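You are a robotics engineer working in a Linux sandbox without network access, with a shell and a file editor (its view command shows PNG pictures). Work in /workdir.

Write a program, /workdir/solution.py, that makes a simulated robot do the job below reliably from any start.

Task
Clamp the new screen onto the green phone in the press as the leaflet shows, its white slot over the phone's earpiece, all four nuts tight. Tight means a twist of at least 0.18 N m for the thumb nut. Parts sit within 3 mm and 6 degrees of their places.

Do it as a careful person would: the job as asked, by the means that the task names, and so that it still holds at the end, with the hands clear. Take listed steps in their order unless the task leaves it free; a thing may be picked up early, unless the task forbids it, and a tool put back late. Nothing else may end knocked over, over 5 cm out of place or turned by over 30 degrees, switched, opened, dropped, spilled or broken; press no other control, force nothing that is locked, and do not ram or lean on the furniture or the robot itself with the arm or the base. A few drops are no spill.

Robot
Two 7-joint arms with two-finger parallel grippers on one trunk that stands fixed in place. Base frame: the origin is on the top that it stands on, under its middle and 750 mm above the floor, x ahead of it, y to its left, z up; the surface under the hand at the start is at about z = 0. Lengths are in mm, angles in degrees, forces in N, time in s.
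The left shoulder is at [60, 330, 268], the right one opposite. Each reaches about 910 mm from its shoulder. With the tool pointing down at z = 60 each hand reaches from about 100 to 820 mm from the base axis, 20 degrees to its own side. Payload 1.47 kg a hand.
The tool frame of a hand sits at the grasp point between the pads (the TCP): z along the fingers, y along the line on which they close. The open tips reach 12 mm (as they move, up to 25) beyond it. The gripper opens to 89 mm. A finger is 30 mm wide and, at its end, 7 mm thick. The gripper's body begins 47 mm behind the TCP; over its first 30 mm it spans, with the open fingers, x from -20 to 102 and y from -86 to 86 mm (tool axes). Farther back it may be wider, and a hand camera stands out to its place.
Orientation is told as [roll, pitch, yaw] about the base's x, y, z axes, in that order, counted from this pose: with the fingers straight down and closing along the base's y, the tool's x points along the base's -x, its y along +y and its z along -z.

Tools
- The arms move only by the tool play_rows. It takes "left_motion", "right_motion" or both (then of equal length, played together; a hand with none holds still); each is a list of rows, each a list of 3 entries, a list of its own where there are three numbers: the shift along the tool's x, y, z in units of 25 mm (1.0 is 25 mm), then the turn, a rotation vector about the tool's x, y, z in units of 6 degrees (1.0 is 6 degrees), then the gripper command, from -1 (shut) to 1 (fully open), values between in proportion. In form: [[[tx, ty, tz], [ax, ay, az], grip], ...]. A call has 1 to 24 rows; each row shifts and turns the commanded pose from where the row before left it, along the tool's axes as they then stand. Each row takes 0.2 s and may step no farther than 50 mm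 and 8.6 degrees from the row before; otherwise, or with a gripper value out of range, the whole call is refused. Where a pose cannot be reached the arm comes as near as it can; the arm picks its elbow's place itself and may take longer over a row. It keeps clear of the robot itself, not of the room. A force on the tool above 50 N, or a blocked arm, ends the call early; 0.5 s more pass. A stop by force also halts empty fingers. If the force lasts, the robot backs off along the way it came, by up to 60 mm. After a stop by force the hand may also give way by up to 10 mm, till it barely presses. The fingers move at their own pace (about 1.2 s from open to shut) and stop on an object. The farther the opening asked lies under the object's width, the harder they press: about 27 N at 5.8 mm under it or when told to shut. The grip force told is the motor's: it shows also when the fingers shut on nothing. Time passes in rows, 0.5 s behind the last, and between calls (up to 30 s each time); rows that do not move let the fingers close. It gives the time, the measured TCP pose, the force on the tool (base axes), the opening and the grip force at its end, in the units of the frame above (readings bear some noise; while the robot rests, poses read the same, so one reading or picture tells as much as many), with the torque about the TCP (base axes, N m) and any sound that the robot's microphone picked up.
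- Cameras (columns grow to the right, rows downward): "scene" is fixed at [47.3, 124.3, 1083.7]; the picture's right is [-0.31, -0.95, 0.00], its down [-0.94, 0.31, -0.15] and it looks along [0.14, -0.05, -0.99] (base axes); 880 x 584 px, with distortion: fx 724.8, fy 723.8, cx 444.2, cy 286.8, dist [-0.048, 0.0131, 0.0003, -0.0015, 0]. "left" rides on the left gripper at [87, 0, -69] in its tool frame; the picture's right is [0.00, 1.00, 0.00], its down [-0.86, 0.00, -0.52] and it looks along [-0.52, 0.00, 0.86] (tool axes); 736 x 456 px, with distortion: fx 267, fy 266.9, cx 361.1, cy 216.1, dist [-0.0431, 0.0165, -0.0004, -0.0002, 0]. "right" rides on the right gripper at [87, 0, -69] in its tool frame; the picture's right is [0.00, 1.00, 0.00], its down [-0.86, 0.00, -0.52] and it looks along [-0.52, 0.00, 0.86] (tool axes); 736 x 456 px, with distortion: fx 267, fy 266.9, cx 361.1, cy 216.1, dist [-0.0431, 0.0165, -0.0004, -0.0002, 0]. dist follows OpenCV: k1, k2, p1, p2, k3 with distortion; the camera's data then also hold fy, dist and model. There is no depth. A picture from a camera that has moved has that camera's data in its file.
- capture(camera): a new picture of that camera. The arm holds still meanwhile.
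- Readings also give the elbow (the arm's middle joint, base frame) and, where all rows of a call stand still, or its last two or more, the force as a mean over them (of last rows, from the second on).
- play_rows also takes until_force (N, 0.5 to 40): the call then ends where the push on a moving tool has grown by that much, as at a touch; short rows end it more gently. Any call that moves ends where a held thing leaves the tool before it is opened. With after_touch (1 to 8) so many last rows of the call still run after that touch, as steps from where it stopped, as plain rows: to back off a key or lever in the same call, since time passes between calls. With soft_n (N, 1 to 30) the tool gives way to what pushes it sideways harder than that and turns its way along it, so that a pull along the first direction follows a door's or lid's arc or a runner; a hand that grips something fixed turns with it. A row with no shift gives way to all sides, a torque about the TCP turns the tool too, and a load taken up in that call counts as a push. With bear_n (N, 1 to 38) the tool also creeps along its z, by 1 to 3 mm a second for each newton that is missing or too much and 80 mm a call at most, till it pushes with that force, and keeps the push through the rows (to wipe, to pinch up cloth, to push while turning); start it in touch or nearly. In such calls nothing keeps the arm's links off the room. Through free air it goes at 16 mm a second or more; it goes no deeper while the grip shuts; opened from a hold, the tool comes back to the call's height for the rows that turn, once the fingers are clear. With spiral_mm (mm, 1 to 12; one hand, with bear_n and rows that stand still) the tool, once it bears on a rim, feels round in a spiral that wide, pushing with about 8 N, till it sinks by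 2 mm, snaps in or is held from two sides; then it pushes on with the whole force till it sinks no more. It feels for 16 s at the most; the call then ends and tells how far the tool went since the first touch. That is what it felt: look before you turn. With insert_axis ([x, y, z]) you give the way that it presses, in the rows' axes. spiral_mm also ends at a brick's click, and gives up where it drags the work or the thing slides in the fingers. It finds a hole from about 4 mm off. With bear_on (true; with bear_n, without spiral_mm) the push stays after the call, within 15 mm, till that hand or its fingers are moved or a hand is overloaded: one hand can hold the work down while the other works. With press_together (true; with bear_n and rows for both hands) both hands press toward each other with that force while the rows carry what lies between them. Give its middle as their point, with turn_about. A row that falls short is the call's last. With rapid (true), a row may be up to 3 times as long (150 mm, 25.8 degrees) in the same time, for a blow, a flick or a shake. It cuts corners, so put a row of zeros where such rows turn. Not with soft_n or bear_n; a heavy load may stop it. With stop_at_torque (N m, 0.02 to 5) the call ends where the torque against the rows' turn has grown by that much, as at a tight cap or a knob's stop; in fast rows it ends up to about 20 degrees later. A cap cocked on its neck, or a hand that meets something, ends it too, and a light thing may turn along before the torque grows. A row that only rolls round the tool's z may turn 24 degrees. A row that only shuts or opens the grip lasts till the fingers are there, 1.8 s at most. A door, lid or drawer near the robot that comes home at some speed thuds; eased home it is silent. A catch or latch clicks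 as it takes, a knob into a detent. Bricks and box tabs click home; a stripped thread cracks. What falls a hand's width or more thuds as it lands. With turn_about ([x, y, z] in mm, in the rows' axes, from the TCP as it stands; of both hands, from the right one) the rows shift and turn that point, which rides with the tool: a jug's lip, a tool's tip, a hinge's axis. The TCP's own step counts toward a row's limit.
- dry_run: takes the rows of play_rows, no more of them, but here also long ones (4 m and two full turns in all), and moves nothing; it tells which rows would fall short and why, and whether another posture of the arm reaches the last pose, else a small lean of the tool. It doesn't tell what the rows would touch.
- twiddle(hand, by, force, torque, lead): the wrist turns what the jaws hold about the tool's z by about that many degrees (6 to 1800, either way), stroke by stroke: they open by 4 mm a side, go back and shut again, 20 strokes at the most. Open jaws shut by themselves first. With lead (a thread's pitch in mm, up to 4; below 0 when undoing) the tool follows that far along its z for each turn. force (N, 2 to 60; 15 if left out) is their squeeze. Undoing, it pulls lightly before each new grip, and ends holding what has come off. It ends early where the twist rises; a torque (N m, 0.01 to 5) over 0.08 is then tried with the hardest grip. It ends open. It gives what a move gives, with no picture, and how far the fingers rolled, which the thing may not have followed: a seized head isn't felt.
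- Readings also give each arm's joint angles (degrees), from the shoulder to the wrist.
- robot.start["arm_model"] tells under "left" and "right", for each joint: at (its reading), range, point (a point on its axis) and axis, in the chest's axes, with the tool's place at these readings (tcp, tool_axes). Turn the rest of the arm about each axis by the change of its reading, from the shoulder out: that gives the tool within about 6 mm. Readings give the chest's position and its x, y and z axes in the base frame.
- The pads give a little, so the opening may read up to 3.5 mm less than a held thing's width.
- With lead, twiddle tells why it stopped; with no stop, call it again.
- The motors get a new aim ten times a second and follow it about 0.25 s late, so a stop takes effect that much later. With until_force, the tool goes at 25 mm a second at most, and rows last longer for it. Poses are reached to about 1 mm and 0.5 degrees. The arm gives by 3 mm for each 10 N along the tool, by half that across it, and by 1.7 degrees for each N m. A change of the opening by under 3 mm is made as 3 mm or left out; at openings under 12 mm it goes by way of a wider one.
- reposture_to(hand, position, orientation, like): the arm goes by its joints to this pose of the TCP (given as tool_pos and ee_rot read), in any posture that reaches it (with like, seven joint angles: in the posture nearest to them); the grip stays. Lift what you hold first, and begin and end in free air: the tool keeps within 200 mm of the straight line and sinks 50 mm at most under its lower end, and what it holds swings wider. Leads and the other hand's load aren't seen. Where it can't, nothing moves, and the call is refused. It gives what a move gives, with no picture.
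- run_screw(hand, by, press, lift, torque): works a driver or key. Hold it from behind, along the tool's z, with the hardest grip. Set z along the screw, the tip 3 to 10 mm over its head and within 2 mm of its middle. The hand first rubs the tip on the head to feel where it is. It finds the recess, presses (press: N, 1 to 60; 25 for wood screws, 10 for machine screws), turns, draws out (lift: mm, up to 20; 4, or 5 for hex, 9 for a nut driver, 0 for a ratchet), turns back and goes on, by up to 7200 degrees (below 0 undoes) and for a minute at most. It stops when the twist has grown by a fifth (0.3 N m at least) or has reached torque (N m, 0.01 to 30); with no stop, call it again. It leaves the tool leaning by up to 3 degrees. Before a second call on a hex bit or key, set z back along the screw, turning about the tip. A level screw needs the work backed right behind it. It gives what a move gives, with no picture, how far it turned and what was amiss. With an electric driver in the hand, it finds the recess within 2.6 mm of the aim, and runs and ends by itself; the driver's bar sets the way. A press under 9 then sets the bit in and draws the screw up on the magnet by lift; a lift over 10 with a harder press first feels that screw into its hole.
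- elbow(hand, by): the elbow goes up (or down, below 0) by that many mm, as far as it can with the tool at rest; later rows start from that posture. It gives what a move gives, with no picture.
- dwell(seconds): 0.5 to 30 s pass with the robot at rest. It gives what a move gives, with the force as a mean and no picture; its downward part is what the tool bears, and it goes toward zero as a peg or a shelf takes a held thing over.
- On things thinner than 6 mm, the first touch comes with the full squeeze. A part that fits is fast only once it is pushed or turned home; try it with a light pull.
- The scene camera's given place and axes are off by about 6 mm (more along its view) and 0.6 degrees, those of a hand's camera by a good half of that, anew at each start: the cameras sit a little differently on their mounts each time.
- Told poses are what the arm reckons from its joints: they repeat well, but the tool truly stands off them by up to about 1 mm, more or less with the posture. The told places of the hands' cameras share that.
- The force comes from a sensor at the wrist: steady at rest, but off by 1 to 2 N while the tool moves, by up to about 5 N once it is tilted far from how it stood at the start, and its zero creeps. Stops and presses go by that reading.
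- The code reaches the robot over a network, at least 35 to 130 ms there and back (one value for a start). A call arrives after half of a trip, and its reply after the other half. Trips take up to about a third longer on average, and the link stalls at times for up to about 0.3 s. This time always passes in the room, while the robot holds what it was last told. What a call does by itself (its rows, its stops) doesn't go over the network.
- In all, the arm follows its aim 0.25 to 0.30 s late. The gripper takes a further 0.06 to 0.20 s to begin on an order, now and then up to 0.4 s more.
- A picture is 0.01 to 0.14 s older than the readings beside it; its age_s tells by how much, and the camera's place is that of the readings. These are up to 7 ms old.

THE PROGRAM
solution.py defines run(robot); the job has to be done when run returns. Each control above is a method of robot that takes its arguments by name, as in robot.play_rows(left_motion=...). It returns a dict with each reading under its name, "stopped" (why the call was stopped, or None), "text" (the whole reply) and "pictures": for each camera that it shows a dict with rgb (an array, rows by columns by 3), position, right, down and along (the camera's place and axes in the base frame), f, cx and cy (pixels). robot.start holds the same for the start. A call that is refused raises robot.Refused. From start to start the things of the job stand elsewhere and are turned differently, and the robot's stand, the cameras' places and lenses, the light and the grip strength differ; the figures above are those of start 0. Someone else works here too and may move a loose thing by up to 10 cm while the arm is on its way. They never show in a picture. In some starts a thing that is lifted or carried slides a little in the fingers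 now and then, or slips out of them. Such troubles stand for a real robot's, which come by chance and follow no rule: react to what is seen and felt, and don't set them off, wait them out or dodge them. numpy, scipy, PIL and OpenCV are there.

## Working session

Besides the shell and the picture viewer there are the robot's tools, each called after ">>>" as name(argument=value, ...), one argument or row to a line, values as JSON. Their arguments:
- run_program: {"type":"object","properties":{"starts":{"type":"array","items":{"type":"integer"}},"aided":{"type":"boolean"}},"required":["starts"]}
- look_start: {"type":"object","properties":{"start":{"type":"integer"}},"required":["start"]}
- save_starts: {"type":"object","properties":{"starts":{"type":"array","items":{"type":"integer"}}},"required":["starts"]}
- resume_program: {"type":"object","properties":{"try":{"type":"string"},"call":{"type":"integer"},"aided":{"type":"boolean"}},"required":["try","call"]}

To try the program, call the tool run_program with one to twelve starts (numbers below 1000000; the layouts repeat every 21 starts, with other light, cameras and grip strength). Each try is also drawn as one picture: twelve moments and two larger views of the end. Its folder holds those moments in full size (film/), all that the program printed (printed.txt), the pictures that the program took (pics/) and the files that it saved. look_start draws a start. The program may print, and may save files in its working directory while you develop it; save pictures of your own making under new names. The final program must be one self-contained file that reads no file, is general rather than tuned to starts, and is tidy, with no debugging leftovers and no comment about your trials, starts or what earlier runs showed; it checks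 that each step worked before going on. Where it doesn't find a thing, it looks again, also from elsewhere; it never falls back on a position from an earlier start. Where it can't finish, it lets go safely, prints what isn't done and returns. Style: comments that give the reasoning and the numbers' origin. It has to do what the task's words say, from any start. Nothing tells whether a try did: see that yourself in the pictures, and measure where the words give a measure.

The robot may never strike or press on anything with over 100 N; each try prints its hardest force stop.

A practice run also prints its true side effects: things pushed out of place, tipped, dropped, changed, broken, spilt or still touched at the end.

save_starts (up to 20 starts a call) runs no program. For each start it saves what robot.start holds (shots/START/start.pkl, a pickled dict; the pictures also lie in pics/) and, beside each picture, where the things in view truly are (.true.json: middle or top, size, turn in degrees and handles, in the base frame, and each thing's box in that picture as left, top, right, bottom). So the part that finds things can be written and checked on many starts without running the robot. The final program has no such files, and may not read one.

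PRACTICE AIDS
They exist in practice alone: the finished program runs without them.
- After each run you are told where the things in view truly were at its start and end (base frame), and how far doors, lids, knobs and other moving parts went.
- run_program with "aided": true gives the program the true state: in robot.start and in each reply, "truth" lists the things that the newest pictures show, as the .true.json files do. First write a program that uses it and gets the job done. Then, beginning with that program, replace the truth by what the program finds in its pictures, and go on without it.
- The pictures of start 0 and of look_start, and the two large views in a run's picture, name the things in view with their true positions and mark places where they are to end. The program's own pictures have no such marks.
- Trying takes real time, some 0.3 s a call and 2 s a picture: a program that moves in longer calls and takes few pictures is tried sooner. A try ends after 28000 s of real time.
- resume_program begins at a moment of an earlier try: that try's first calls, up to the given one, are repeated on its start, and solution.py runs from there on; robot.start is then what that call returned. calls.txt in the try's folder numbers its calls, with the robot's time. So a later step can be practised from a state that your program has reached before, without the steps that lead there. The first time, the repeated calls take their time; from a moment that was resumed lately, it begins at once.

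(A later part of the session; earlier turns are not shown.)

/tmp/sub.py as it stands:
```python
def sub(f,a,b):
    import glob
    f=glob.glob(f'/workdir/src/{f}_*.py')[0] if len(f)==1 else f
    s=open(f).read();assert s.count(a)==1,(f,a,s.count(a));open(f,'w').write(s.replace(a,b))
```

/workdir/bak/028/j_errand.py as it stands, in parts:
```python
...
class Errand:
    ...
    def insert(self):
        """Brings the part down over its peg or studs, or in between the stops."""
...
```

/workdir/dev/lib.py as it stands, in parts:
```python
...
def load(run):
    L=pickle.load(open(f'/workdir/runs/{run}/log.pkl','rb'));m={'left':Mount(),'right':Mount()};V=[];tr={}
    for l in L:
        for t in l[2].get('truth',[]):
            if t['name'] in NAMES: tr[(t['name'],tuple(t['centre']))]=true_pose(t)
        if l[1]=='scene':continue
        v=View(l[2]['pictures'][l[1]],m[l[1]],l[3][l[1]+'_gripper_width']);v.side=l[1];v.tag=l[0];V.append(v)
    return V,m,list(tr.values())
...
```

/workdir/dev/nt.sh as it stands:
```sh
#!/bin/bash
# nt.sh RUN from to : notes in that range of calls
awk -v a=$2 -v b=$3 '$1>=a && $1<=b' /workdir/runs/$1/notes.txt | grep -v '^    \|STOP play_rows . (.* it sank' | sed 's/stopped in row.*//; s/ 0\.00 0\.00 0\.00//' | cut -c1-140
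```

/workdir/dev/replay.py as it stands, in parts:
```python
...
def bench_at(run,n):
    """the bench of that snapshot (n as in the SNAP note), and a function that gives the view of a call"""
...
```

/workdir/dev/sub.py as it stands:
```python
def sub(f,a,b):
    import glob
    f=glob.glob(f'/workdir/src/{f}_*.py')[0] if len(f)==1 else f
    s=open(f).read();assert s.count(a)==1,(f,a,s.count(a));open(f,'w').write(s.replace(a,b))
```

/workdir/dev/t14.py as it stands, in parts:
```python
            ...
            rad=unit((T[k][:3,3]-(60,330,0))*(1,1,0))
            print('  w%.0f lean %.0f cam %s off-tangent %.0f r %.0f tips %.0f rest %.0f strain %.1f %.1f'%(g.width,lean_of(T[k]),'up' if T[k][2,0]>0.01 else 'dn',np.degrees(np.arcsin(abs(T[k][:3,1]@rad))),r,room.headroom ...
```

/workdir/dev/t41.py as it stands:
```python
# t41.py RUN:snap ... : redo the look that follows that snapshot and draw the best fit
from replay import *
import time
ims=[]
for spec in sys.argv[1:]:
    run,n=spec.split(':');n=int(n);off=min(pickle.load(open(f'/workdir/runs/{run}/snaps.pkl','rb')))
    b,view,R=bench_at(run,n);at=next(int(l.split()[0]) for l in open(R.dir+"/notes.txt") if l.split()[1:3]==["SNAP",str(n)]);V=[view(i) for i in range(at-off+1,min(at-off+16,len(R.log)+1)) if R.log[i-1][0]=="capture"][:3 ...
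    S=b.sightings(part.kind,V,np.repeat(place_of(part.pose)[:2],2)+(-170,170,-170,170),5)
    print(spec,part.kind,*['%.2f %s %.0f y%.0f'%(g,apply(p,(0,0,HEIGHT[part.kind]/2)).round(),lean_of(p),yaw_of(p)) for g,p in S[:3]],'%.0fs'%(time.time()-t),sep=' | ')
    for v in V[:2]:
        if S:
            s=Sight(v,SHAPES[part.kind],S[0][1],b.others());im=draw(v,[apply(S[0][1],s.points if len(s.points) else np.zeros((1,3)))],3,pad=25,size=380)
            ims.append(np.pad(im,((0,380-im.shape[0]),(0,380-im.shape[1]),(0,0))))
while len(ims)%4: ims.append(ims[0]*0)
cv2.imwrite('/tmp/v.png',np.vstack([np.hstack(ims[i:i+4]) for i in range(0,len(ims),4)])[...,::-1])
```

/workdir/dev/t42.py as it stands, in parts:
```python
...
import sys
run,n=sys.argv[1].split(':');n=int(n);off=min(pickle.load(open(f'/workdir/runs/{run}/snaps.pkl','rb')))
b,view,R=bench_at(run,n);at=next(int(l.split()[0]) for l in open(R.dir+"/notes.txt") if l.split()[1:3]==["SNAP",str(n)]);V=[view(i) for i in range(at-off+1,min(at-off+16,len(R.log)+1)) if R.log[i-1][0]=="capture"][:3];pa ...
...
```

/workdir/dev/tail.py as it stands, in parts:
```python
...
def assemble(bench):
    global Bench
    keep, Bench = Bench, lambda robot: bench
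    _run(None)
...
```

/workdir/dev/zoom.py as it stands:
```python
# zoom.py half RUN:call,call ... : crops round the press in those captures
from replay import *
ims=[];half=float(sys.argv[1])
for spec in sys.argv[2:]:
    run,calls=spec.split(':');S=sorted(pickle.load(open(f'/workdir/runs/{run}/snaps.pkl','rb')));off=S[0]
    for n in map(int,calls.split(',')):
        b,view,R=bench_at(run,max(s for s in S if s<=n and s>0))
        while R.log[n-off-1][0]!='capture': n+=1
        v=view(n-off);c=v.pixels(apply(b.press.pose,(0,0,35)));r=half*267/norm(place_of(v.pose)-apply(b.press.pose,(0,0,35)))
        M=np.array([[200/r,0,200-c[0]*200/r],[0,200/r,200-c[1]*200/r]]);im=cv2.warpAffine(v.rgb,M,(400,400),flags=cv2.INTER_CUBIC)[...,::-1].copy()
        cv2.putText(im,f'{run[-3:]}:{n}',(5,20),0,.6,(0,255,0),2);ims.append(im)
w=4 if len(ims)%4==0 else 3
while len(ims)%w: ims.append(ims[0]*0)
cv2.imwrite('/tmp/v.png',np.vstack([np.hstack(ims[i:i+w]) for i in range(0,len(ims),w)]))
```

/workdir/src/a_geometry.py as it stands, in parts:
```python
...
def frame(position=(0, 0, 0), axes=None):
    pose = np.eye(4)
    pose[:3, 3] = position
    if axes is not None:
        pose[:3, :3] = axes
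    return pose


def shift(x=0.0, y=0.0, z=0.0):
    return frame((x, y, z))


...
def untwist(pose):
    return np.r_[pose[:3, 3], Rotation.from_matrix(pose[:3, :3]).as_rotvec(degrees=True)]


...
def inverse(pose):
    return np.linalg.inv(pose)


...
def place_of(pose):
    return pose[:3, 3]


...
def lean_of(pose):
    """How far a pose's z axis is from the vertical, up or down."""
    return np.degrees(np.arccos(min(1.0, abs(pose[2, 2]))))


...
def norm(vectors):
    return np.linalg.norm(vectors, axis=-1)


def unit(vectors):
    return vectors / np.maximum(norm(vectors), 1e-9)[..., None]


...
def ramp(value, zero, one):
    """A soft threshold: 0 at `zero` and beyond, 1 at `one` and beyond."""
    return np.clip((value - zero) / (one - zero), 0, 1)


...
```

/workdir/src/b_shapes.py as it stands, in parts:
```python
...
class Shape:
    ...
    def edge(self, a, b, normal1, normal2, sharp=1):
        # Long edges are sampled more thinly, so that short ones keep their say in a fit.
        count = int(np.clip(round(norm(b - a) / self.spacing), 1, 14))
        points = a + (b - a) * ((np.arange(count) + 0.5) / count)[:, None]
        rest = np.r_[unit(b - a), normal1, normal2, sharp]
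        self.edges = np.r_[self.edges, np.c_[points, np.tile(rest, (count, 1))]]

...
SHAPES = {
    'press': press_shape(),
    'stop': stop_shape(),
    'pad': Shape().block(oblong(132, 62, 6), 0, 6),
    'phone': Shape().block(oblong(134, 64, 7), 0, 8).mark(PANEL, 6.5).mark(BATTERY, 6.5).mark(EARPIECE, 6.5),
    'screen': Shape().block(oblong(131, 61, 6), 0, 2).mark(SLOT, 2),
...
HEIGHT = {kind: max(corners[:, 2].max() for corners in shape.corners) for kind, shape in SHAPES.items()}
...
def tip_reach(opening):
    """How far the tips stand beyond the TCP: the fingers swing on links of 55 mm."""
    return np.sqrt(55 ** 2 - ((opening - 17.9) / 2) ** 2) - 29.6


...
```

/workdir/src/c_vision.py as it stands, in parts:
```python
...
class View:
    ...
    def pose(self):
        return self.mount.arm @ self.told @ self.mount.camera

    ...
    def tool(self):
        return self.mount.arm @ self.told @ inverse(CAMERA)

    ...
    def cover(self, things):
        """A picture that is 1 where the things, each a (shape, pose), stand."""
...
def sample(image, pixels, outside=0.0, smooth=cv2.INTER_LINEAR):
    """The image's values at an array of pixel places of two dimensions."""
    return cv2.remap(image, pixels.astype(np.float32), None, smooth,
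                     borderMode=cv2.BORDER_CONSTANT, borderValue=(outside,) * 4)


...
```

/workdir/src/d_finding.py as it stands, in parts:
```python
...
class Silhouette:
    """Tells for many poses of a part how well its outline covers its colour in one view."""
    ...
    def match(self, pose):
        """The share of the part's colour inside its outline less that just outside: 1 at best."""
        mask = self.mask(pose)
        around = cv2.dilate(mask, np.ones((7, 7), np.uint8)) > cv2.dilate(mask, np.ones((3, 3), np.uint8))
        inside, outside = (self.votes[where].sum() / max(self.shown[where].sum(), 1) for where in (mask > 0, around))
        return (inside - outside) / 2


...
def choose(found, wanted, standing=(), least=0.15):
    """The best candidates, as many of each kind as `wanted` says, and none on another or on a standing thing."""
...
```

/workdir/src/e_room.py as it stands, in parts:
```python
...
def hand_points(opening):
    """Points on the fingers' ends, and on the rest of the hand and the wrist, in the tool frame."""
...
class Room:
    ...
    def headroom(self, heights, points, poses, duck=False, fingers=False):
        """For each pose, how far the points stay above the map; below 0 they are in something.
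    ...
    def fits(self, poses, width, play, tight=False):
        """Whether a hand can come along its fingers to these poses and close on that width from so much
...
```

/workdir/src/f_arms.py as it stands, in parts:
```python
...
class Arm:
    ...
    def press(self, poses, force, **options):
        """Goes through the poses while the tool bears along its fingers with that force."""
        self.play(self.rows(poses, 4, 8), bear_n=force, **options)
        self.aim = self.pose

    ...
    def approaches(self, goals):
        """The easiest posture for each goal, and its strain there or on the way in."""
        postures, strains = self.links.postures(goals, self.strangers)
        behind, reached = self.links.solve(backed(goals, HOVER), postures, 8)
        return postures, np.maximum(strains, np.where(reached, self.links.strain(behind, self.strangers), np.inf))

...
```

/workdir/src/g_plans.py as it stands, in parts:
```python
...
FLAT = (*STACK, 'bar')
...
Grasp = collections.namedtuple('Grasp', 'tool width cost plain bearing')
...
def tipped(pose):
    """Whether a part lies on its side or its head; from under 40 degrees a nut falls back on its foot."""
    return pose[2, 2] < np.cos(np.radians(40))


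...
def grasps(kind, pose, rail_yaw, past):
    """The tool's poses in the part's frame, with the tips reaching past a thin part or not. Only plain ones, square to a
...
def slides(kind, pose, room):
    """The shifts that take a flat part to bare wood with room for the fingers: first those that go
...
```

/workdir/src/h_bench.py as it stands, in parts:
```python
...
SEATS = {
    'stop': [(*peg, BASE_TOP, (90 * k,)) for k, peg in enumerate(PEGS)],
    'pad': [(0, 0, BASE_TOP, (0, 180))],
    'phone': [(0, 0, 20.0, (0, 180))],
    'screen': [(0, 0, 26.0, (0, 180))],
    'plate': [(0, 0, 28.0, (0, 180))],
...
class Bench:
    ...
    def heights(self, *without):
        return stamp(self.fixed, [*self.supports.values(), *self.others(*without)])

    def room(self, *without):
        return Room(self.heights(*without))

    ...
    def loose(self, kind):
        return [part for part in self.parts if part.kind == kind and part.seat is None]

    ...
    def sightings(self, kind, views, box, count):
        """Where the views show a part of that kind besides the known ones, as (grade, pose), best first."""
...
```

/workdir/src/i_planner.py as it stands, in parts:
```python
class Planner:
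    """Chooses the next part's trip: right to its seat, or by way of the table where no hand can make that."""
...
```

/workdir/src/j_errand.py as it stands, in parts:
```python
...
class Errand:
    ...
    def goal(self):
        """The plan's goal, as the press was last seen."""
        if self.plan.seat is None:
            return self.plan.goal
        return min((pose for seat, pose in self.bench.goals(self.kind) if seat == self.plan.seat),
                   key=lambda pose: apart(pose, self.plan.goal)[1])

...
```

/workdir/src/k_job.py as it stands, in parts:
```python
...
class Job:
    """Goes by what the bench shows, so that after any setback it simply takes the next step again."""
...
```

```bash
cd /workdir; for d in runs/045_*; do echo == $d; grep 'DROP\|REFOUND\|DRAG\|SETBACK\|DONE\|GAVE\|Error\|LAY' $d/notes.txt | grep -v 'slipped out' | cut -c1-110 | head -50; done
```

```text
== runs/045_start252
164 DROP pad 7 12 [399 215 94] []
173 REFOUND pad [417 141 9.5] 13.7 None 0.77 []
201 DROP pad 15 20 [397 224 94] []
210 REFOUND pad [409 114 0.00] 0.00 None 0.95 []
210 SETBACK no hand can take the pad
216 REFOUND pad [409 114 0.00] 0.00 None 0.81 []
221 DRAG pad [-0.00 -0.00] [-15.0 -26 0.00] 0.00 0.66 []
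231 REFOUND pad [395 91 0.00] 0.00 None 0.75 []
283 DROP phone 14 18 [407 225 94] []
315 SETBACK a phone is nowhere to be seen
339 SETBACK a phone is nowhere to be seen
369 SETBACK a phone is nowhere to be seen
391 SETBACK a phone is nowhere to be seen
415 SETBACK a phone is nowhere to be seen
448 SETBACK a phone is nowhere to be seen
470 SETBACK a phone is nowhere to be seen
494 SETBACK a phone is nowhere to be seen
528 SETBACK a phone is nowhere to be seen
550 SETBACK a phone is nowhere to be seen
574 SETBACK a phone is nowhere to be seen
598 SETBACK a phone is nowhere to be seen
620 SETBACK a phone is nowhere to be seen
644 SETBACK a phone is nowhere to be seen
645 GAVE UP
== runs/045_start256
89 SETBACK there is no free way for the right hand
100 SETBACK there is no free way for the right hand
225 SETBACK the pad is not where it was
232 REFOUND pad [345 166 0.00] 0.00 None 0.77 []
263 DROP pad 21 23 [368 371 89] []
272 REFOUND pad [369 370 14.0] 0.00 0 0.75 []
284 DROP phone 5 10 [326 423 93] []
293 REFOUND phone [281 479 8.4] 7.5 None 0.81 []
320 DROP phone 3 8 [323 433 94] []
329 REFOUND phone [281 494 7.0] 6.7 None 0.78 []
375 DROP screen 12 17 [367 370 90] []
384 REFOUND screen [444 411 8.5] 15.2 None 0.79 []
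384 SETBACK no hand can take the screen
390 REFOUND screen [444 411 8.5] 14.3 None 0.79 []
390 SETBACK the screen can be neither grasped nor slid clear
390 SETBACK no hand can take the screen
396 REFOUND screen [444 411 8.6] 14.6 None 0.77 []
396 SETBACK the screen can be neither grasped nor slid clear
396 SETBACK no hand can take the screen
402 REFOUND screen [444 411 8.4] 14.5 None 0.76 []
402 SETBACK the screen can be neither grasped nor slid clear
402 SETBACK no hand can take the screen
408 REFOUND screen [444 411 8.4] 14.5 None 0.78 []
408 SETBACK the screen can be neither grasped nor slid clear
408 SETBACK no hand can take the screen
414 REFOUND screen [444 411 8.4] 14.4 None 0.78 []
414 SETBACK the screen can be neither grasped nor slid clear
414 SETBACK no hand can take the screen
415 GAVE UP
== runs/045_start260
154 DROP pad 14 17 [352 287 94] []
163 REFOUND pad [370 274 30] 34 None 0.80 []
163 SETBACK no hand can take the pad
169 REFOUND pad [370 274 30] 34 None 0.82 []
174 DRAG pad [-0.00 12.4] [48 -179 0.00] 0.00 -10.1 []
186 REFOUND pad [374 225 32] 29 None 0.78 []
217 DROP pad 30 32 [352 298 93] []
226 REFOUND pad [332 274 36] 49 None 0.77 []
226 SETBACK no hand can take the pad
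264 REFOUND pad [332 274 37] 49 None 0.80 []
264 SETBACK the pad can be neither grasped nor slid clear
264 SETBACK no hand can take the pad
270 REFOUND pad [332 274 37] 49 None 0.83 []
270 SETBACK the pad can be neither grasped nor slid clear
270 SETBACK no hand can take the pad
306 REFOUND pad [332 274 36] 49 None 0.78 []
306 SETBACK the pad can be neither grasped nor slid clear
306 SETBACK no hand can take the pad
344 REFOUND pad [332 274 37] 49 None 0.79 []
345 GAVE UP
== runs/045_start265
162 DROP pad 9 12 [321 292 95] []
204 SETBACK a pad is nowhere to be seen
234 REFOUND pad [349 288 41] 61 None 0.75 []
234 SETBACK no hand can take the pad
278 SETBACK a pad is nowhere to be seen
314 REFOUND pad [349 288 40] 61 None 0.72 []
314 SETBACK no hand can take the pad
358 SETBACK a pad is nowhere to be seen
388 REFOUND pad [349 288 41] 61 None 0.77 []
388 SETBACK no hand can take the pad
432 SETBACK a pad is nowhere to be seen
462 REFOUND pad [349 288 41] 61 None 0.69 []
462 SETBACK no hand can take the pad
506 SETBACK a pad is nowhere to be seen
542 SETBACK a pad is nowhere to be seen
574 SETBACK a pad is nowhere to be seen
610 SETBACK a pad is nowhere to be seen
614 GAVE UP
```

```bash
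cd /workdir/dev; export OMP_NUM_THREADS=1; rm -f /tmp/v.png; python3 zoom.py 150 045_start252:287,289,291 045_start256:379,381,383 045_start260:222,224,225 045_start265:166,168,170; dev/nt.sh 045_start252 283 340 2>/dev/null || ./nt.sh 045_start252 283 340; ./nt.sh 045_start265 162 235; ./nt.sh 045_start260 226 265
```

```text
283 DROP phone 14 18 [407 225 94] []
285 SETBACK the phone slipped out of the fingers
285 SNAP 285
292 sightings [0.00 375 304 13.0 54] [0.00 396 227 22 0.00]
315 sightings [0.02 75 329 0.00 0.00] [0.00 64 -314 -10.5 24] [0.00 398 225 20 0.00]
315 SETBACK a phone is nowhere to be seen
315 SNAP 315
339 sightings [0.00 66 315 0.00 0.00] [0.00 77 -315 0.00 0.00] [0.00 398 227 20 0.00]
339 SETBACK a phone is nowhere to be seen
339 SNAP 339
162 DROP pad 9 12 [321 292 95] []
164 SETBACK the pad slipped out of the fingers
164 SNAP 164
171 sightings [0.11 321 293 13.6 0.00] [0.00 360 289 19.6 14.6]
198 sightings [0.22 322 292 11.6 0.00] [0.00 345 290 -1.6 60]
204 sightings [0.13 321 293 13.0 0.00] [0.00 360 288 22 20]
204 SETBACK a pad is nowhere to be seen
204 SNAP 204
228 sightings [0.14 321 293 12.2 0.00] [0.10 351 290 14.0 0.00]
234 sightings [0.75 349 288 41 61] [0.12 321 293 12.3 0.00]
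234 REFOUND pad [349 288 41] 61 None 0.75 []
234 SNAP 234
234 SETBACK no hand can take the pad
234 SNAP 234
226 sightings [0.77 332 274 36 49] [0.12 352 287 14.1 0.00]
226 REFOUND pad [332 274 36] 49 None 0.77 []
226 SNAP 226
226 SETBACK no hand can take the pad
226 SNAP 226
232 sightings [0.11 353 288 14.2 0.00] [0.00 325 272 14.7 4.5]
258 sightings [0.12 354 287 14.7 0.00] [0.00 327 275 10.8 10.6]
264 sightings [0.80 332 274 37 49] [0.12 352 287 12.8 0.00]
264 REFOUND pad [332 274 37] 49 None 0.80 []
264 SNAP 264
264 SETBACK the pad can be neither grasped nor slid clear
264 SNAP 264
264 SETBACK no hand can take the pad
264 SNAP 264
```

View /tmp/v.png

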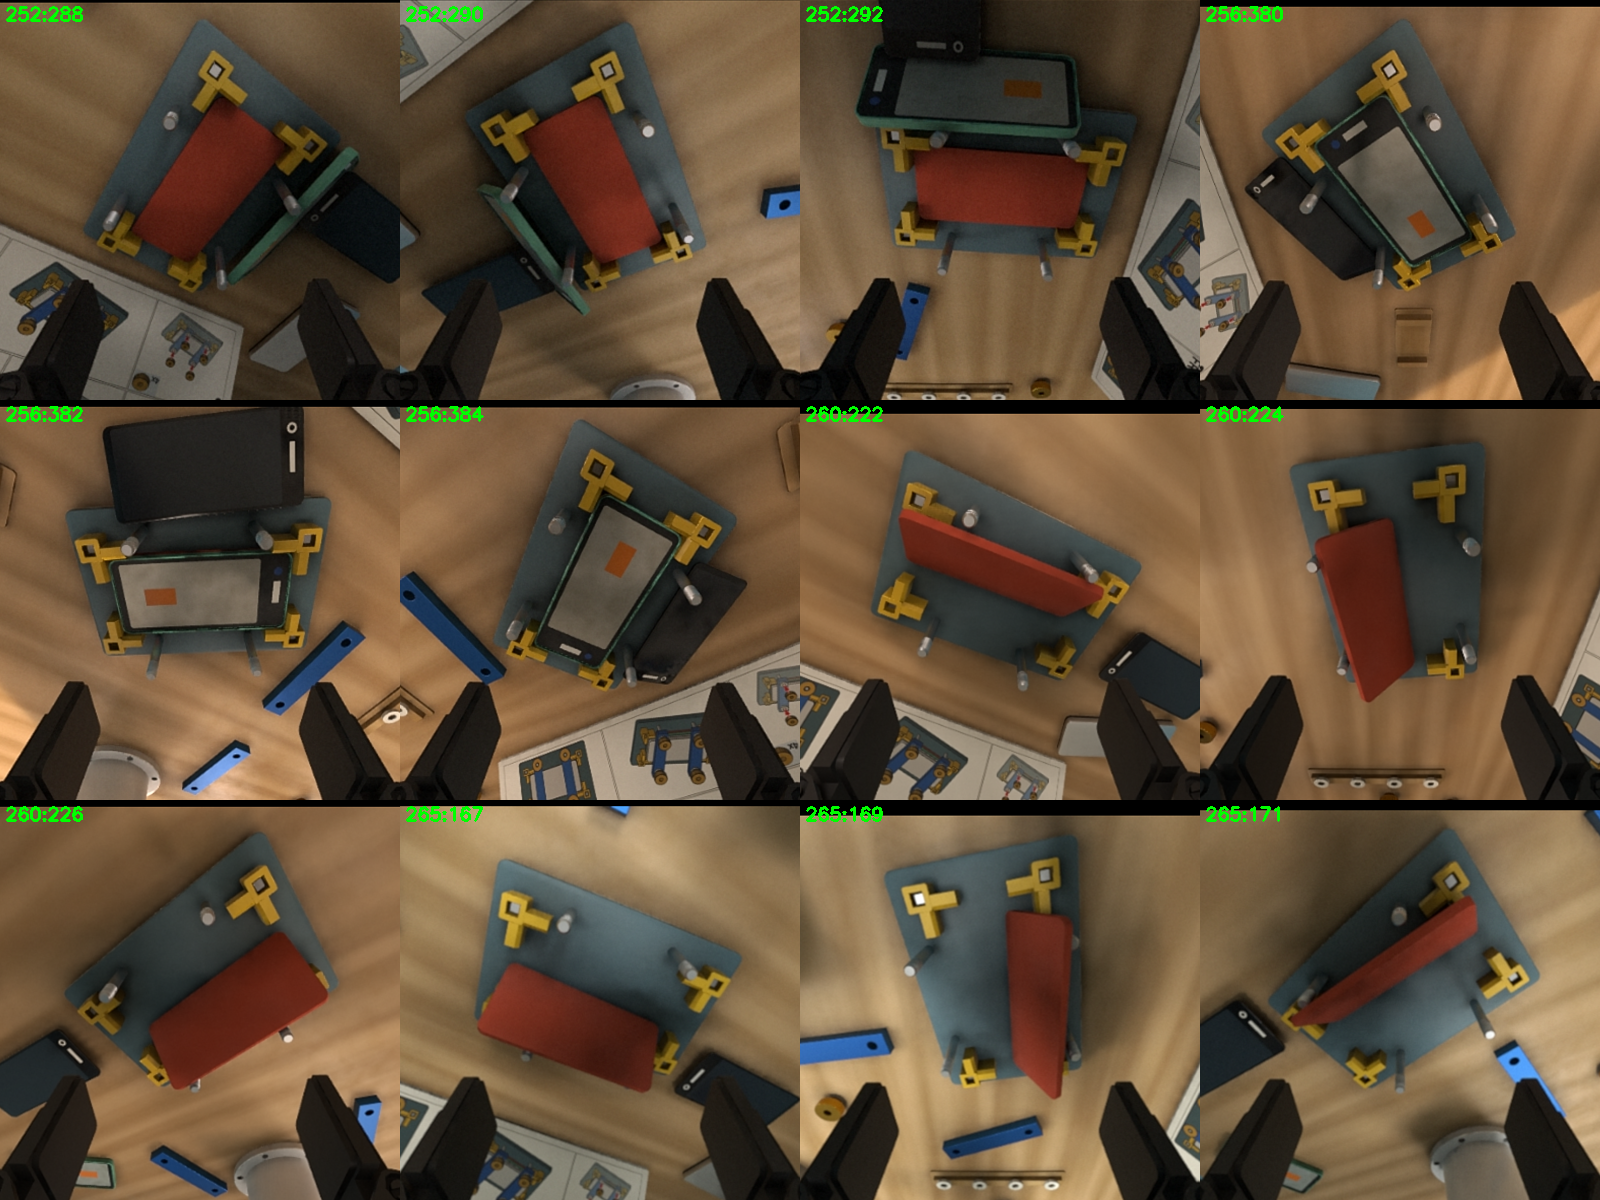

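```bash
cd /workdir/dev; export OMP_NUM_THREADS=1; cat > t43.py <<'E'
import glob,re,pickle,numpy as np,os
rows=[];n=0
for d in sorted(glob.glob('/workdir/runs/0[23]*_start*')):
    if not os.path.exists(d+'/notes.txt') or not os.path.exists(d+'/snaps.pkl'): continue
    L=open(d+'/notes.txt').read().split('\n')
    if any(' DROP ' in l for l in L) or not L[0].startswith('0 '): continue
    S=pickle.load(open(d+'/snaps.pkl','rb'))
    try: press=[p for p in pickle.loads(S[max(S)])['parts'] if p['kind']=='press'][0]['pose'][:2,3]
    except Exception: continue
    n+=1;plan=None
    for i,l in enumerate(L):
        m=re.match(r'(\d+) PLAN (\w+) \w+ \[(\S+) (\S+) \S+\] (\S+)',l)
        if m: plan=m;held=0
        if ' held ' in l: held+=1
        if 'slipped out' in l:
            f=next((x for x in (re.match(r'\d+ REFOUND \w+ \[(\S+) (\S+) (\S+)\] (\S+)',k) for k in L[i:i+8]) if x),None)
            a=np.array([float(plan[3]),float(plan[4])])
            if f:
                b=np.array([float(f[1]),float(f[2])]);print(d[-12:],plan[2],'seat',plan[5],'held',held,'start-press %.0f moved %.0f land-press %.0f'%(np.linalg.norm(a-press),np.linalg.norm(a-b),np.linalg.norm(b-press)),'z',f[3],f[4])
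            else: print(d[-12:],plan[2],'held',held,'not found')
print(n,'runs')
E
python3 t43.py
```

```text
033_start147 screen held 1 not found
033_start159 screen seat None held 1 start-press 207 moved 23 land-press 185 z 0.00 0.00
22 runs
```

```bash
cd /workdir; cat runs/0[23]*_start*/notes.txt | grep -o 'SETBACK.*' | sed 's/the \(pad\|phone\|screen\|plate\|bar\|stop\|nut\|washer\)/the X/; s/(.*//' | sort | uniq -c | sort -rn | head -20; dev/nt.sh 037_start219 190 205; dev/nt.sh 036_start212 205 220
```

```text
     42 SETBACK the fingers did not get hold of the X
     31 SETBACK there is no free way for the left hand
     30 SETBACK no hand can take the X
     27 SETBACK the left hand did not get where it should 
     26 SETBACK the X is not where it was
     20 SETBACK there is no free way for the right hand
     17 SETBACK the left arm could not carry the X that way
     15 SETBACK no hand gets to the press
     15 SETBACK a stop is nowhere to be seen
     14 SETBACK the right hand did not get where it should 
     10 SETBACK a phone is nowhere to be seen
      7 SETBACK the X can be neither grasped nor slid clear
      6 SETBACK the X does not go down into its place
      4 SETBACK the X has slid in the fingers
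      3 SETBACK the right arm could not carry the X that way
      2 SETBACK the X slipped out of the fingers
      1 SETBACK there is no way to carry the X
      1 SETBACK a nut is not on its stud
191 follow [-0.38 -0.54 -0.07] 0.77 0
193 grip 0.10 [-0.10 0.00 0.00]
194 follow [0.19 -0.00 0.05] 0.69 0
195 STOP play_rows 9 (left hand): the held thing left the tool; the commanded pose is now the measured one
197 SETBACK the left hand did not get where it should (
197 SNAP 197
204 sightings [0.51 331 469 15.0 5.6] [0.00 311 295 16.8 4.2] [0.00 378 290 14.0 0.00]
204 REFOUND phone [331 469 15.0] 5.6 None 0.51 []
204 SNAP 204
204 PLAN phone left [331 469 15.0] None 1.7 5.6 0.00 [-24 -4.2 -1.5 158 -1.3 32 65]
206 REFUSED reposture_to it found no way there; nothing moved
209 REFUSED reposture_to it found no way there; nothing moved
212 REFUSED reposture_to it found no way there; nothing moved
215 REFUSED reposture_to it found no way there; nothing moved
219 sightings [0.86 129 239 0.00 0.00] [0.01 332 377 13.4 0.00]
219 REFOUND stop [129 239 0.00] 0.00 None 0.86 []
219 SNAP 203
219 PLAN stop right [129 239 0.00] None 3.3 15.0 15.0 [80 29 1.2 117 15.8 21 141]
```

```bash
cd /workdir/dev; export OMP_NUM_THREADS=1; cat > t43.py <<'E'
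import glob,re,pickle,numpy as np,os
n=0;carries=0
for d in sorted(glob.glob('/workdir/runs/0*_start*')):
    if not os.path.exists(d+'/notes.txt') or not os.path.exists(d+'/rec.pkl'): continue
    L=open(d+'/notes.txt').read().split('\n')
    if any(' DROP ' in l for l in L) or not L[0].startswith('0 '): continue
    try: st,log=pickle.load(open(d+'/rec.pkl','rb'))
    except Exception: continue
    n+=1;plan=None
    for i,l in enumerate(L):
        m=re.match(r'(\d+) PLAN (\w+) (\w+) ',l)
        if m: plan=m
        if ' grip ' in l: g=int(l.split()[0]);carries+=1
        if 'held thing left' in l and ' STOP ' in l and plan:
            k=int(l.split()[0]);s=plan[3];r=log[k-1][2];r0=log[g-1][2];rows=log[k-1][1].get(s+'_motion',[])
            prev=next(x[2] for x in log[k-2::-1] if isinstance(x[2],dict) and 'time_s' in x[2])
            a,b=np.array(r0[s+'_tool_pos']),np.array(r[s+'_tool_pos'])
            print(d[-12:],plan[2],'calls after grip',k-g,'row',l.split()[3],'of',len(rows),'t in call %.1f'%(r['time_s']-prev['time_s']),'moved %.0f'%np.linalg.norm((a-b)[:2]),'up %.0f'%(b-a)[2])
print(n,'runs',carries)
E
python3 t43.py
```

```text
032_start138 stop calls after grip 2 row 6 of 12 t in call 1.9 moved 104 up 27
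032_start146 screen calls after grip 19 row 1 of 1 t in call 1.7 moved 3 up -4
032_start146 nut calls after grip 2 row 9 of 16 t in call 2.3 moved 172 up 28
032_start146 nut calls after grip 2 row 5 of 13 t in call 1.6 moved 91 up 28
032_start146 nut calls after grip 2 row 21 of 24 t in call 4.7 moved 292 up 27
033_start147 pad calls after grip 2 row 5 of 17 t in call 1.7 moved 84 up 28
033_start147 screen calls after grip 21 row 1 of 1 t in call 1.9 moved 13 up 1
033_start147 screen calls after grip 21 row 1 of 1 t in call 2.1 moved 7 up -0
033_start147 screen calls after grip 21 row 1 of 1 t in call 2.2 moved 11 up -1
033_start147 screen calls after grip 21 row 1 of 1 t in call 2.4 moved 2 up 0
033_start147 screen calls after grip 21 row 1 of 1 t in call 1.7 moved 9 up -0
033_start147 screen calls after grip 21 row 1 of 1 t in call 1.7 moved 10 up 0
033_start147 screen calls after grip 21 row 1 of 1 t in call 1.9 moved 9 up 0
033_start147 screen calls after grip 2 row 10 of 10 t in call 2.8 moved 7 up 4
033_start148 screen calls after grip 17 row 1 of 1 t in call 1.9 moved 130 up -6
033_start148 screen calls after grip 21 row 1 of 1 t in call 2.5 moved 5 up 1
033_start149 screen calls after grip 1 row 7 of 7 t in call 1.8 moved 141 up 15
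033_start149 screen calls after grip 17 row 1 of 1 t in call 1.8 moved 13 up 4
033_start149 screen calls after grip 1 row 19 of 24 t in call 4.2 moved 24 up 29
033_start149 screen calls after grip 21 row 1 of 1 t in call 1.7 moved 20 up 5
033_start149 screen calls after grip 21 row 1 of 1 t in call 1.7 moved 1 up -0
033_start149 screen calls after grip 2 row 18 of 24 t in call 4.2 moved 112 up 29
033_start150 screen calls after grip 17 row 1 of 1 t in call 1.9 moved 128 up -6
033_start150 screen calls after grip 2 row 3 of 24 t in call 1.2 moved 36 up 28
033_start159 phone calls after grip 1 row 9 of 9 t in call 2.5 moved 185 up 28
033_start159 screen calls after grip 17 row 1 of 1 t in call 1.7 moved 153 up -6
033_start159 screen calls after grip 28 row 1 of 1 t in call 1.7 moved 760 up -316
033_start159 screen calls after grip 21 row 1 of 1 t in call 1.8 moved 3 up 1
033_start159 screen calls after grip 2 row 9 of 10 t in call 2.0 moved 23 up 4
035_start159 stop calls after grip 8 row 1 of 14 t in call 0.6 moved 251 up 33
035_start159 stop calls after grip 3 row 8 of 11 t in call 1.9 moved 118 up 62
035_start159 stop calls after grip 2 row 11 of 17 t in call 2.5 moved 73 up 71
035_start159 washer calls after grip 2 row 5 of 11 t in call 1.8 moved 93 up 19
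036_start210 phone calls after grip 2 row 7 of 17 t in call 1.9 moved 120 up 28
036_start213 bar calls after grip 1 row 8 of 8 t in call 2.1 moved 187 up 28
037_start218 phone calls after grip 2 row 4 of 24 t in call 1.7 moved 69 up 28
037_start218 nut calls after grip 2 row 9 of 16 t in call 2.5 moved 189 up 28
037_start219 phone calls after grip 2 row 9 of 16 t in call 2.3 moved 172 up 34
037_start219 phone calls after grip 18 row 1 of 1 t in call 2.3 moved 31 up -2
037_start219 phone calls after grip 19 row 1 of 1 t in call 2.0 moved 18 up -3
037_start219 phone calls after grip 19 row 1 of 1 t in call 1.8 moved 25 up 2
037_start219 phone calls after grip 19 row 1 of 1 t in call 3.0 moved 42 up -0
037_start219 phone calls after grip 19 row 1 of 1 t in call 1.6 moved 34 up -3
037_start220 washer calls after grip 24 row 1 of 1 t in call 2.2 moved 753 up -303
037_start223 washer calls after grip 2 row 9 of 17 t in call 2.2 moved 175 up 21
037_start225 phone calls after grip 2 row 7 of 21 t in call 2.2 moved 117 up 28
037_start225 plate calls after grip 2 row 7 of 13 t in call 1.9 moved 132 up 37
037_start225 nut calls after grip 2 row 6 of 24 t in call 1.6 moved 83 up 28
037_start229 plate calls after grip 2 row 5 of 12 t in call 1.6 moved 97 up 31
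22 runs 468
```

```bash
cd /workdir/dev; export OMP_NUM_THREADS=1; cat > t44.py <<'E'
from replay import *
for run,n,calls in (('045_start252',285,(288,290,292)),('041_start232',215,(218,220,222))):
  b,view,R=bench_at(run,n)
  for c in calls:
    v=view(c);t=v.tints-v.mount.wood;r,g,bl=[v.rgb[...,i].astype(int) for i in range(3)]
    m=cv2.erode(((g>r*1.25)&(g>bl*1.1)&(g>35)).astype(np.uint8),np.ones((2,2)))>0
    print(c,m.sum(),np.percentile(t[m],(10,50,90),axis=0).round(2).tolist())
b,view,R=bench_at('045_start256',390)
p=b.loose('screen')[0];room=b.room(p);print(p.pose.round(2),slides('screen',p.pose,room))
h=b.heights();im=cv2.applyColorMap((np.clip(h,0,70)*3.6).astype(np.uint8),cv2.COLORMAP_JET)[100:350,380:700][::-1,::-1]
cv2.imwrite('/tmp/v.png',cv2.resize(im,None,fx=3,fy=3,interpolation=0))
E
python3 t44.py
```

```text
288 1625 [[-1.42, 0.2, -1.52], [-1.34, 0.25, -0.9], [-1.15, 0.33, -0.71]]
290 1131 [[-1.35, 0.24, -1.36], [-1.23, 0.3, -0.54], [-1.08, 0.37, -0.33]]
292 1828 [[-1.41, 0.22, -1.6], [-1.3, 0.28, -0.9], [-1.14, 0.37, -0.55]]
218 1023 [[-1.29, 0.22, -1.65], [-1.22, 0.34, -0.77], [-1.1, 0.4, -0.28]]
220 761 [[-1.32, 0.22, -2.01], [-1.17, 0.35, -1.67], [-1.05, 0.46, -1.18]]
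222 1019 [[-1.34, 0.31, -2.01], [-1.23, 0.4, -1.24], [-1.07, 0.49, -0.69]]Traceback (most recent call last):
  File "/workdir/dev/t44.py", line 9, in <module>
    p=b.loose('screen')[0];room=b.room(p);print(p.pose.round(2),slides('screen',p.pose,room))
      ~~~~~~~~~~~~~~~~~^^^
IndexError: list index out of range
```

```bash
cd /workdir/dev; export OMP_NUM_THREADS=1; sed -i "s/^p=b.loose('screen')\[0\];/p=b.lost[-1];b.parts.append(p);/; s/^for run,n,calls in .*/for run,n,calls in ():/" t44.py; python3 t44.py
```

```text
[[  0.59   0.78   0.21 443.89]
 [ -0.81   0.57   0.14 411.29]
 [ -0.01  -0.25   0.97   8.62]
 [  0.     0.     0.     1.  ]] []
```

View /tmp/v.png

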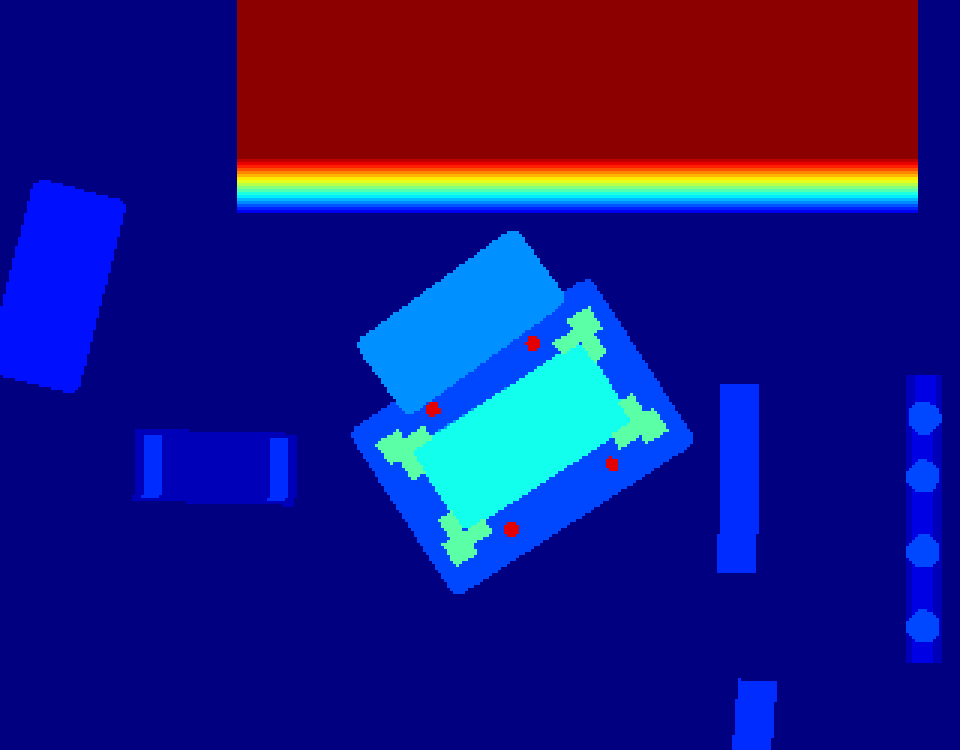

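```bash
cd /workdir; cat > /tmp/ed.py <<'E'
import sys;sys.path.insert(0,'dev')
from sub import sub
sub('g','''        # The part lags behind the fingers, and what it leans on may come along: it goes 20 mm farther than it must.
        clear = np.flatnonzero(np.convolve(room.headroom(room.wide, roomy, poses) >= 0, np.ones(5))[:len(poses)] == 5).tolist()
        if clear and under[:clear[0]].max() < under[0] + 1 and taller[:clear[0]].max() < taller[0] + 0.04:
            found.append((under[:clear[0]].sum() + clear[0] - 40 * way @ pose[:2, 2], 5 * clear[0] * way))
''','''        for cramped, (heights, outline) in enumerate(((room.wide, roomy), (room.near, roomy), (room.bare, points))):
            # The part lags behind the fingers, and what it leans on may come along: it goes 20 mm farther than it must.
            clear = np.convolve(room.headroom(heights, outline, poses) >= 0, np.ones(5))[:len(poses)] == 5
            steps = clear.argmax()
            if steps and under[:steps].max() < under[0] + 1 and taller[:steps].max() < taller[0] + 0.04:
                found.append((60 * cramped + under[:steps].sum() + steps - 40 * way @ pose[:2, 2], 5 * steps * way))
''')
sub('g','''    """The shifts that take a flat part to bare wood with room for the fingers: first those that go
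    downhill and cross least. None runs it further into anything."""''','''    """The shifts that take a flat part to bare wood: first those that end with room for the fingers, go
    downhill and cross least. None runs it further into anything."""''')
sub('g','''def pick_options(''','''def face_grasps(kind, pose):
    """A flat part that has fallen against the studs stands too steeply for the fingers to get at its lower edge.
    They take it by its faces instead, 14 mm down from its upper edge."""
    found, half = [], SHAPES[kind].corners[0].max(0)
    for out in np.array([(1, 0, 0), (-1, 0, 0), (0, 1, 0), (0, -1, 0)]) if kind in FLAT else ():
        along = np.cross((0, 0, 1), out)
        for share, way in itertools.product((0, 0.25, -0.25, 0.5, -0.5), (1, -1)) if pose[2, :3] @ out > 0.42 else ():
            tips = frame((out + share * along + (0, 0, 0.5)) * half - 14 * out, np.c_[-way * along, (0, 0, way), -out])
            found.append(Grasp(tips @ shift(z=-tip_reach(HEIGHT[kind])), HEIGHT[kind], 2 + 3 * abs(share), False, False))
    return found


def pick_options(''')
sub('g','''for grasp in grasps(part.kind, part.pose, rail_yaw, past)]
''','''for grasp in grasps(part.kind, part.pose, rail_yaw, past)] + face_grasps(part.kind, part.pose)
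''')
sub('g','''    side, or from its side to its foot. It needn't go quite all the way, as the part falls the rest.
''','''    side, or from its side to its foot. It needn't go quite all the way, as the part falls the rest. One that
    is held by its faces is set on its far edge, and sinks on its back as the fingers draw out.
''')
sub('g','''    if not tipped(part.pose):
        ups = [(own_z, 0)]''','''    if norm(side) < 0.1:
        ups = [(own_z - np.tan(np.radians(short)) * grasp.tool[:3, 2], short / 12 - 2.5) for short in (30, 42)]
    elif not tipped(part.pose):
        ups = [(own_z, 0)]''')
sub('j',"righted = tipped(part.pose) and seat is None","righted = seat is None and (tipped(part.pose) or lean_of(self.goal) > 1)")
sub('c',"""the bars
    (-2, 1.9), the press (-0.85, 0.8), and all""","""the bars (-2, 1.9), the
    press (-0.85, 0.8), the phone's shell (-1.25, 0.3), and all""")
sub('c',"""        'phone': np.maximum(neutral, orange),""","""        'phone': np.maximum.reduce([neutral, orange, ramp(np.hypot(red + 1.25, blue - 0.3), 0.4, 0.25)]),""")
sub('c',"""        self.cache['sought'] = np.where(self.cover(press) > 0, self.cache.get(kind, plain), plain)""","""        own = self.cache.get(kind, plain)
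        self.cache['sought'] = np.where(self.cover(press) > 0, own, np.maximum(own, plain))""")
sub('d',"""        shown = sample(view.open_view, pixels)
""","""        shown = sample(view.open_view, pixels) * (unit(place_of(view.pose) - points[12]) @ pose[:3, 2] > 0.2)
""")
sub('d',"""its hull that have its weight over them. The other parts are too flat to stay on anything but a face.
RESTS = {""","""its hull that have its weight over them. The other parts are too flat to stay on anything but a face,
# unless they lean on the studs.
LEANING = ((0, 0, 1), (0, 0.7, 1), (0, 1.7, 1), (0.5, 0, 1))
RESTS = {""")
sub('d',"RESTS.get(kind, [(0, 0, 1)])","RESTS.get(kind, LEANING if leaning else LEANING[:1])")
sub('d',"""    outlines = [Silhouette(view, kind, 'sought', places[0], alike, 30) for view in views]
""","""    leaning = any(shape is SHAPES['press'] and norm(place_of(pose) - place_of(places[0])) < 150 for shape, pose in others)
    outlines = [Silhouette(view, kind, 'sought', places[0], alike, 70 if leaning and kind in FLAT else 30) for view in views]
""")
E
python3 /tmp/ed.py; cd dev; export OMP_NUM_THREADS=1; rm /tmp/v.png; python3 t41.py 045_start252:285 045_start260:219 045_start260:226 045_start265:164 045_start265:234 041_start232:215 ; python3 t44.py | tail -30 | grep -c array
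```

```text
045_start252:285 | phone | 0.63 [379. 301.  27.] 53 y176 | 0.00 [396. 227.  26.] 0 y-4 | 2s
045_start260:219 | pad | 0.77 [334. 275.  38.] 49 y98 | 0.12 [352. 287.  17.] 0 y-85 | 1s
045_start260:226 | pad | 0.81 [334. 275.  39.] 49 y98 | 0.11 [353. 288.  17.] 0 y-84 | 1s
045_start265:164 | pad | 0.77 [346. 288.  42.] 61 y-86 | 0.11 [321. 293.  17.] 0 y-81 | 1s
045_start265:234 | pad | 0.77 [346. 288.  42.] 61 y-86 | 0.14 [321. 293.  14.] 0 y-81 | 1s
041_start232:215 | phone | 0.77 [335. 384.  52.] 14 y146 | 0.00 [345. 363.  25.] 0 y-40 | 2s
2
```

```bash
cd /workdir; cat > dev/e_to.py <<'E'
def resumed(bench):
    keep,last=Job.undone,list(SEATS).index((bench.lost or bench.parts)[-1].kind)
    Job.undone=lambda self:(u for u in keep(self) if list(SEATS).index(u[0])<=last)
    for p in bench.parts+bench.lost: vars(p).setdefault('pushes',0)
    assemble(bench)
E
cat > dev/t45.py <<'E'
# t45.py RUN:snap ... : redo the look and plan
from replay import *
import time
for spec in sys.argv[1:]:
    run,n=spec.split(':');n=int(n);off=min(pickle.load(open(f'/workdir/runs/{run}/snaps.pkl','rb')))
    b,view,R=bench_at(run,n);at=next(int(l.split()[0]) for l in open(R.dir+"/notes.txt") if l.split()[1:3]==["SNAP",str(n)]);V=[view(i) for i in range(at-off+1,min(at-off+16,len(R.log)+1)) if R.log[i-1][0]=="capture"][:3];part=b.lost.pop();t=time.time()
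    g,part.pose=b.sightings(part.kind,V,np.repeat(place_of(part.pose)[:2],2)+(-170,170,-170,170),5)[0];part.seat=None;b.parts.append(part)
    P=Planner(b);pl=P.choose(part.kind)
    print(spec,part.kind,'%.2f'%g,place_of(part.pose).round(),'lean %.0f'%lean_of(part.pose),[len(pick_options(a,part,b.room(part),b.rail_yaw,False)) for a in b.arms],
      pl and (pl.arm.side,round(pl.cost,1),pl.grasp.width,round(lean_of(part.pose@pl.grasp.tool)),round(lean_of(pl.goal@pl.grasp.tool)),place_of(pl.goal).round(),pl.seat),len(slides(part.kind,part.pose,b.room(part))),'%.0fs'%(time.time()-t))
E
cd dev; export OMP_NUM_THREADS=1; python3 t45.py 045_start252:285 045_start260:156 045_start260:219 045_start265:164 045_start256:377
```

```text
045_start252:285 phone 0.63 [379. 298.  25.] lean 53 [4, 4] ('left', np.float64(3.4), np.float64(8.0), 37, 60, array([386., 104.,  16.]), None) 9 3s
045_start260:156 pad 0.79 [370. 274.  30.] lean 34 [0, 0] None 12 1s
045_start260:219 pad 0.77 [332. 274.  36.] lean 49 [0, 0] None 0 1s
045_start265:164 pad 0.77 [349. 288.  41.] lean 61 [0, 4] ('left', np.float64(5.4), np.float64(6.0), 29, 48, array([432., 349.,  21.]), None) 20 1sTraceback (most recent call last):
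  File "/workdir/dev/t45.py", line 6, in <module>
    b,view,R=bench_at(run,n);at=next(int(l.split()[0]) for l in open(R.dir+"/notes.txt") if l.split()[1:3]==["SNAP",str(n)]);V=[view(i) for i in range(at-off+1,min(at-off+16,len(R.log)+1)) if R.log[i-1][0]=="capture"][:3];part=b.lost.pop();t=time.time()
             ~~~~~~~~^^^^^^^
  File "/workdir/dev/replay.py", line 43, in bench_at
    R=Replay(run);d=pickle.loads(pickle.load(open(R.dir+'/snaps.pkl','rb'))[n]);R.start={**d['readings'],**R.start} if 'arm_model' not in R.start else R.start
                                 ~~~~~~~~~~~~~~~~~~~~~~~~~~~~~~~~~~~~~~~~~~^^^
KeyError: 377
```

```bash
cd /workdir/dev; export OMP_NUM_THREADS=1; cat > t46.py <<'E'
from replay import *
for spec in sys.argv[1:]:
    run,n=spec.split(':');n=int(n)
    b,view,R=bench_at(run,n);part=b.lost.pop();b.parts.append(part);room=b.room(part)
    G=face_grasps(part.kind,part.pose);T=np.array([part.pose@g.tool for g in G]);w=G[0].width
    print(spec,untwist(inverse(b.press.pose)@part.pose).round(),T[0][:3,2].round(2),place_of(T[0]).round())
    for play in (6,3,2): print(play,room.fits(T,w,play,tight=play<3).astype(int))
    tips,rest=hand_points(round(w+4))
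    print('tips',room.headroom(room.bare,tips,T,True,True).round(),'rest',room.headroom(room.near,rest,T,True).round())
    for a in b.arms: print(a.side,a.approaches(T)[1].round(1))
E
python3 t46.py 045_start260:163 045_start260:226 045_start265:234
```

```text
045_start260:163 [-15. -16.  30.   1.  51. 170.] [-0.83 -0.04 -0.55] [403. 276.  56.]
6 [0 0 0 0 0 0 0 0 0 0]
3 [0 0 0 0 0 0 0 0 0 0]
2 [0 0 0 0 0 0 0 0 0 0]
tips [ 16.  16.  16.  16. -13. -13.  16.  16. -34. -34.] rest [-64. -64. -60. -60. -64. -64. -60. -60. -67. -67.]
right [inf inf inf inf inf inf inf inf inf inf]
left [0. 0. 0. 0. 0. 0. 0. 0. 0. 0.]
045_start260:226 [ -10.   22.   36.   -1.   74. -162.] [ 0.65  0.09 -0.76] [307. 271.  70.]
6 [1 1 0 0 0 0 0 0 0 0]
3 [1 1 0 0 0 0 0 0 0 0]
2 [1 1 0 0 1 1 0 0 0 0]
tips [ 29.  29. -20. -20.  29.  29. -20. -20. -18. -18.] rest [ 62.  62.  26.  26.  62.  62.  22.  22. -15. -15.]
right [inf inf inf inf inf inf inf inf inf inf]
left [inf inf inf inf inf inf inf inf inf inf]
045_start265:234 [ -9. -27.  41. -61.   3.  -5.] [-0.48 -0.03 -0.88] [367. 289.  79.]
6 [1 1 1 1 0 0 0 0 0 0]
3 [1 1 1 1 0 0 0 0 0 0]
2 [1 1 1 1 0 0 0 0 0 0]
tips [ 37.  37.  37.  37. -10. -10. -13. -13. -10. -10.] rest [65. 65. 65. 65. 32. 32. 32. 32. 32. 32.]
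right [inf inf inf inf inf inf inf inf inf inf]
left [0. 0. 0. 0. 0. 0. 0. 0. 0. 0.]
```

```bash
cd /workdir; grep -n 'grasp\.tool\|\.tool for\|grasp\.width\|self\.width' src/*.py | grep -v 'note(' | cut -c1-170
```

```text
src/g_plans.py:152:    for (play, cost), width in itertools.product(((6, 0), (3, 1.5), (2, 4)), {grasp.width for grasp in open_grasps.values()}):
src/g_plans.py:153:        keys = [k for k, grasp in open_grasps.items() if grasp.width == width]
src/g_plans.py:154:        tools = np.reshape([part.pose @ open_grasps[k].tool for k in keys], (-1, 4, 4))
src/g_plans.py:160:    postures, strains = arm.approaches(np.array([part.pose @ grasp.tool for _, _, grasp, _ in fitting]))
src/g_plans.py:170:    tools = np.array([raised(pose, drop_gap(part.kind) * seated) @ pick.grasp.tool for pick, (_, pose, _) in pairs])
src/g_plans.py:171:    widths, free = np.array([pick.grasp.width for pick, _ in pairs]), np.zeros(len(pairs), bool)
src/g_plans.py:191:    arm, width, start, end = plan.arm, plan.grasp.width, plan.part.pose @ plan.grasp.tool, plan.goal @ plan.grasp.tool
src/g_plans.py:192:    load, shares = apply(inverse(plan.grasp.tool), underside(plan.part.kind)), np.linspace(0, 1, 49)
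src/g_plans.py:252:    side = np.cross(own_z, grasp.tool[:3, 1])
src/g_plans.py:254:        ups = [(own_z - np.tan(np.radians(short)) * grasp.tool[:3, 2], short / 12 - 2.5) for short in (30, 42)]
src/g_plans.py:266:        drop = max(0.7 - lowest_tip(pose @ grasp.tool @ shift(z=tip_reach(grasp.width)), grasp.width), 0)
src/g_plans.py:267:        if drop < 5 and lean_of(pose @ grasp.tool) < 63 and (pose @ grasp.tool)[2, 2] < 0:
src/j_errand.py:12:        self.arm, self.part, self.kind, self.width = plan.arm, plan.part, plan.part.kind, plan.grasp.width
src/j_errand.py:13:        self.held, self.way = inverse(plan.grasp.tool), None
src/j_errand.py:18:        return -4.5 < self.arm.opening - self.width < 2.5 and self.arm.asked < self.width
src/j_errand.py:61:            arm.set_opening(self.width - 8)
src/j_errand.py:68:            part.pose = frame(view.tool[:3, 1] * -(inverse(view.tool) @ part.pose @ self.plan.grasp.tool)[1, 3]) @ part.pose
src/j_errand.py:76:        arm.set_opening(self.width + 4)
src/j_errand.py:78:        arm.asked = self.width - 8
src/j_errand.py:186:        self.arm.set_opening(max(self.arm.asked, self.width + 10))
src/j_errand.py:197:            picks = {arm: [Pick(0, (), self.plan.grasp._replace(tool=inverse(self.held)), self.width, arm.joints)]}
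src/j_errand.py:204:        if arm.asked < self.width:
```

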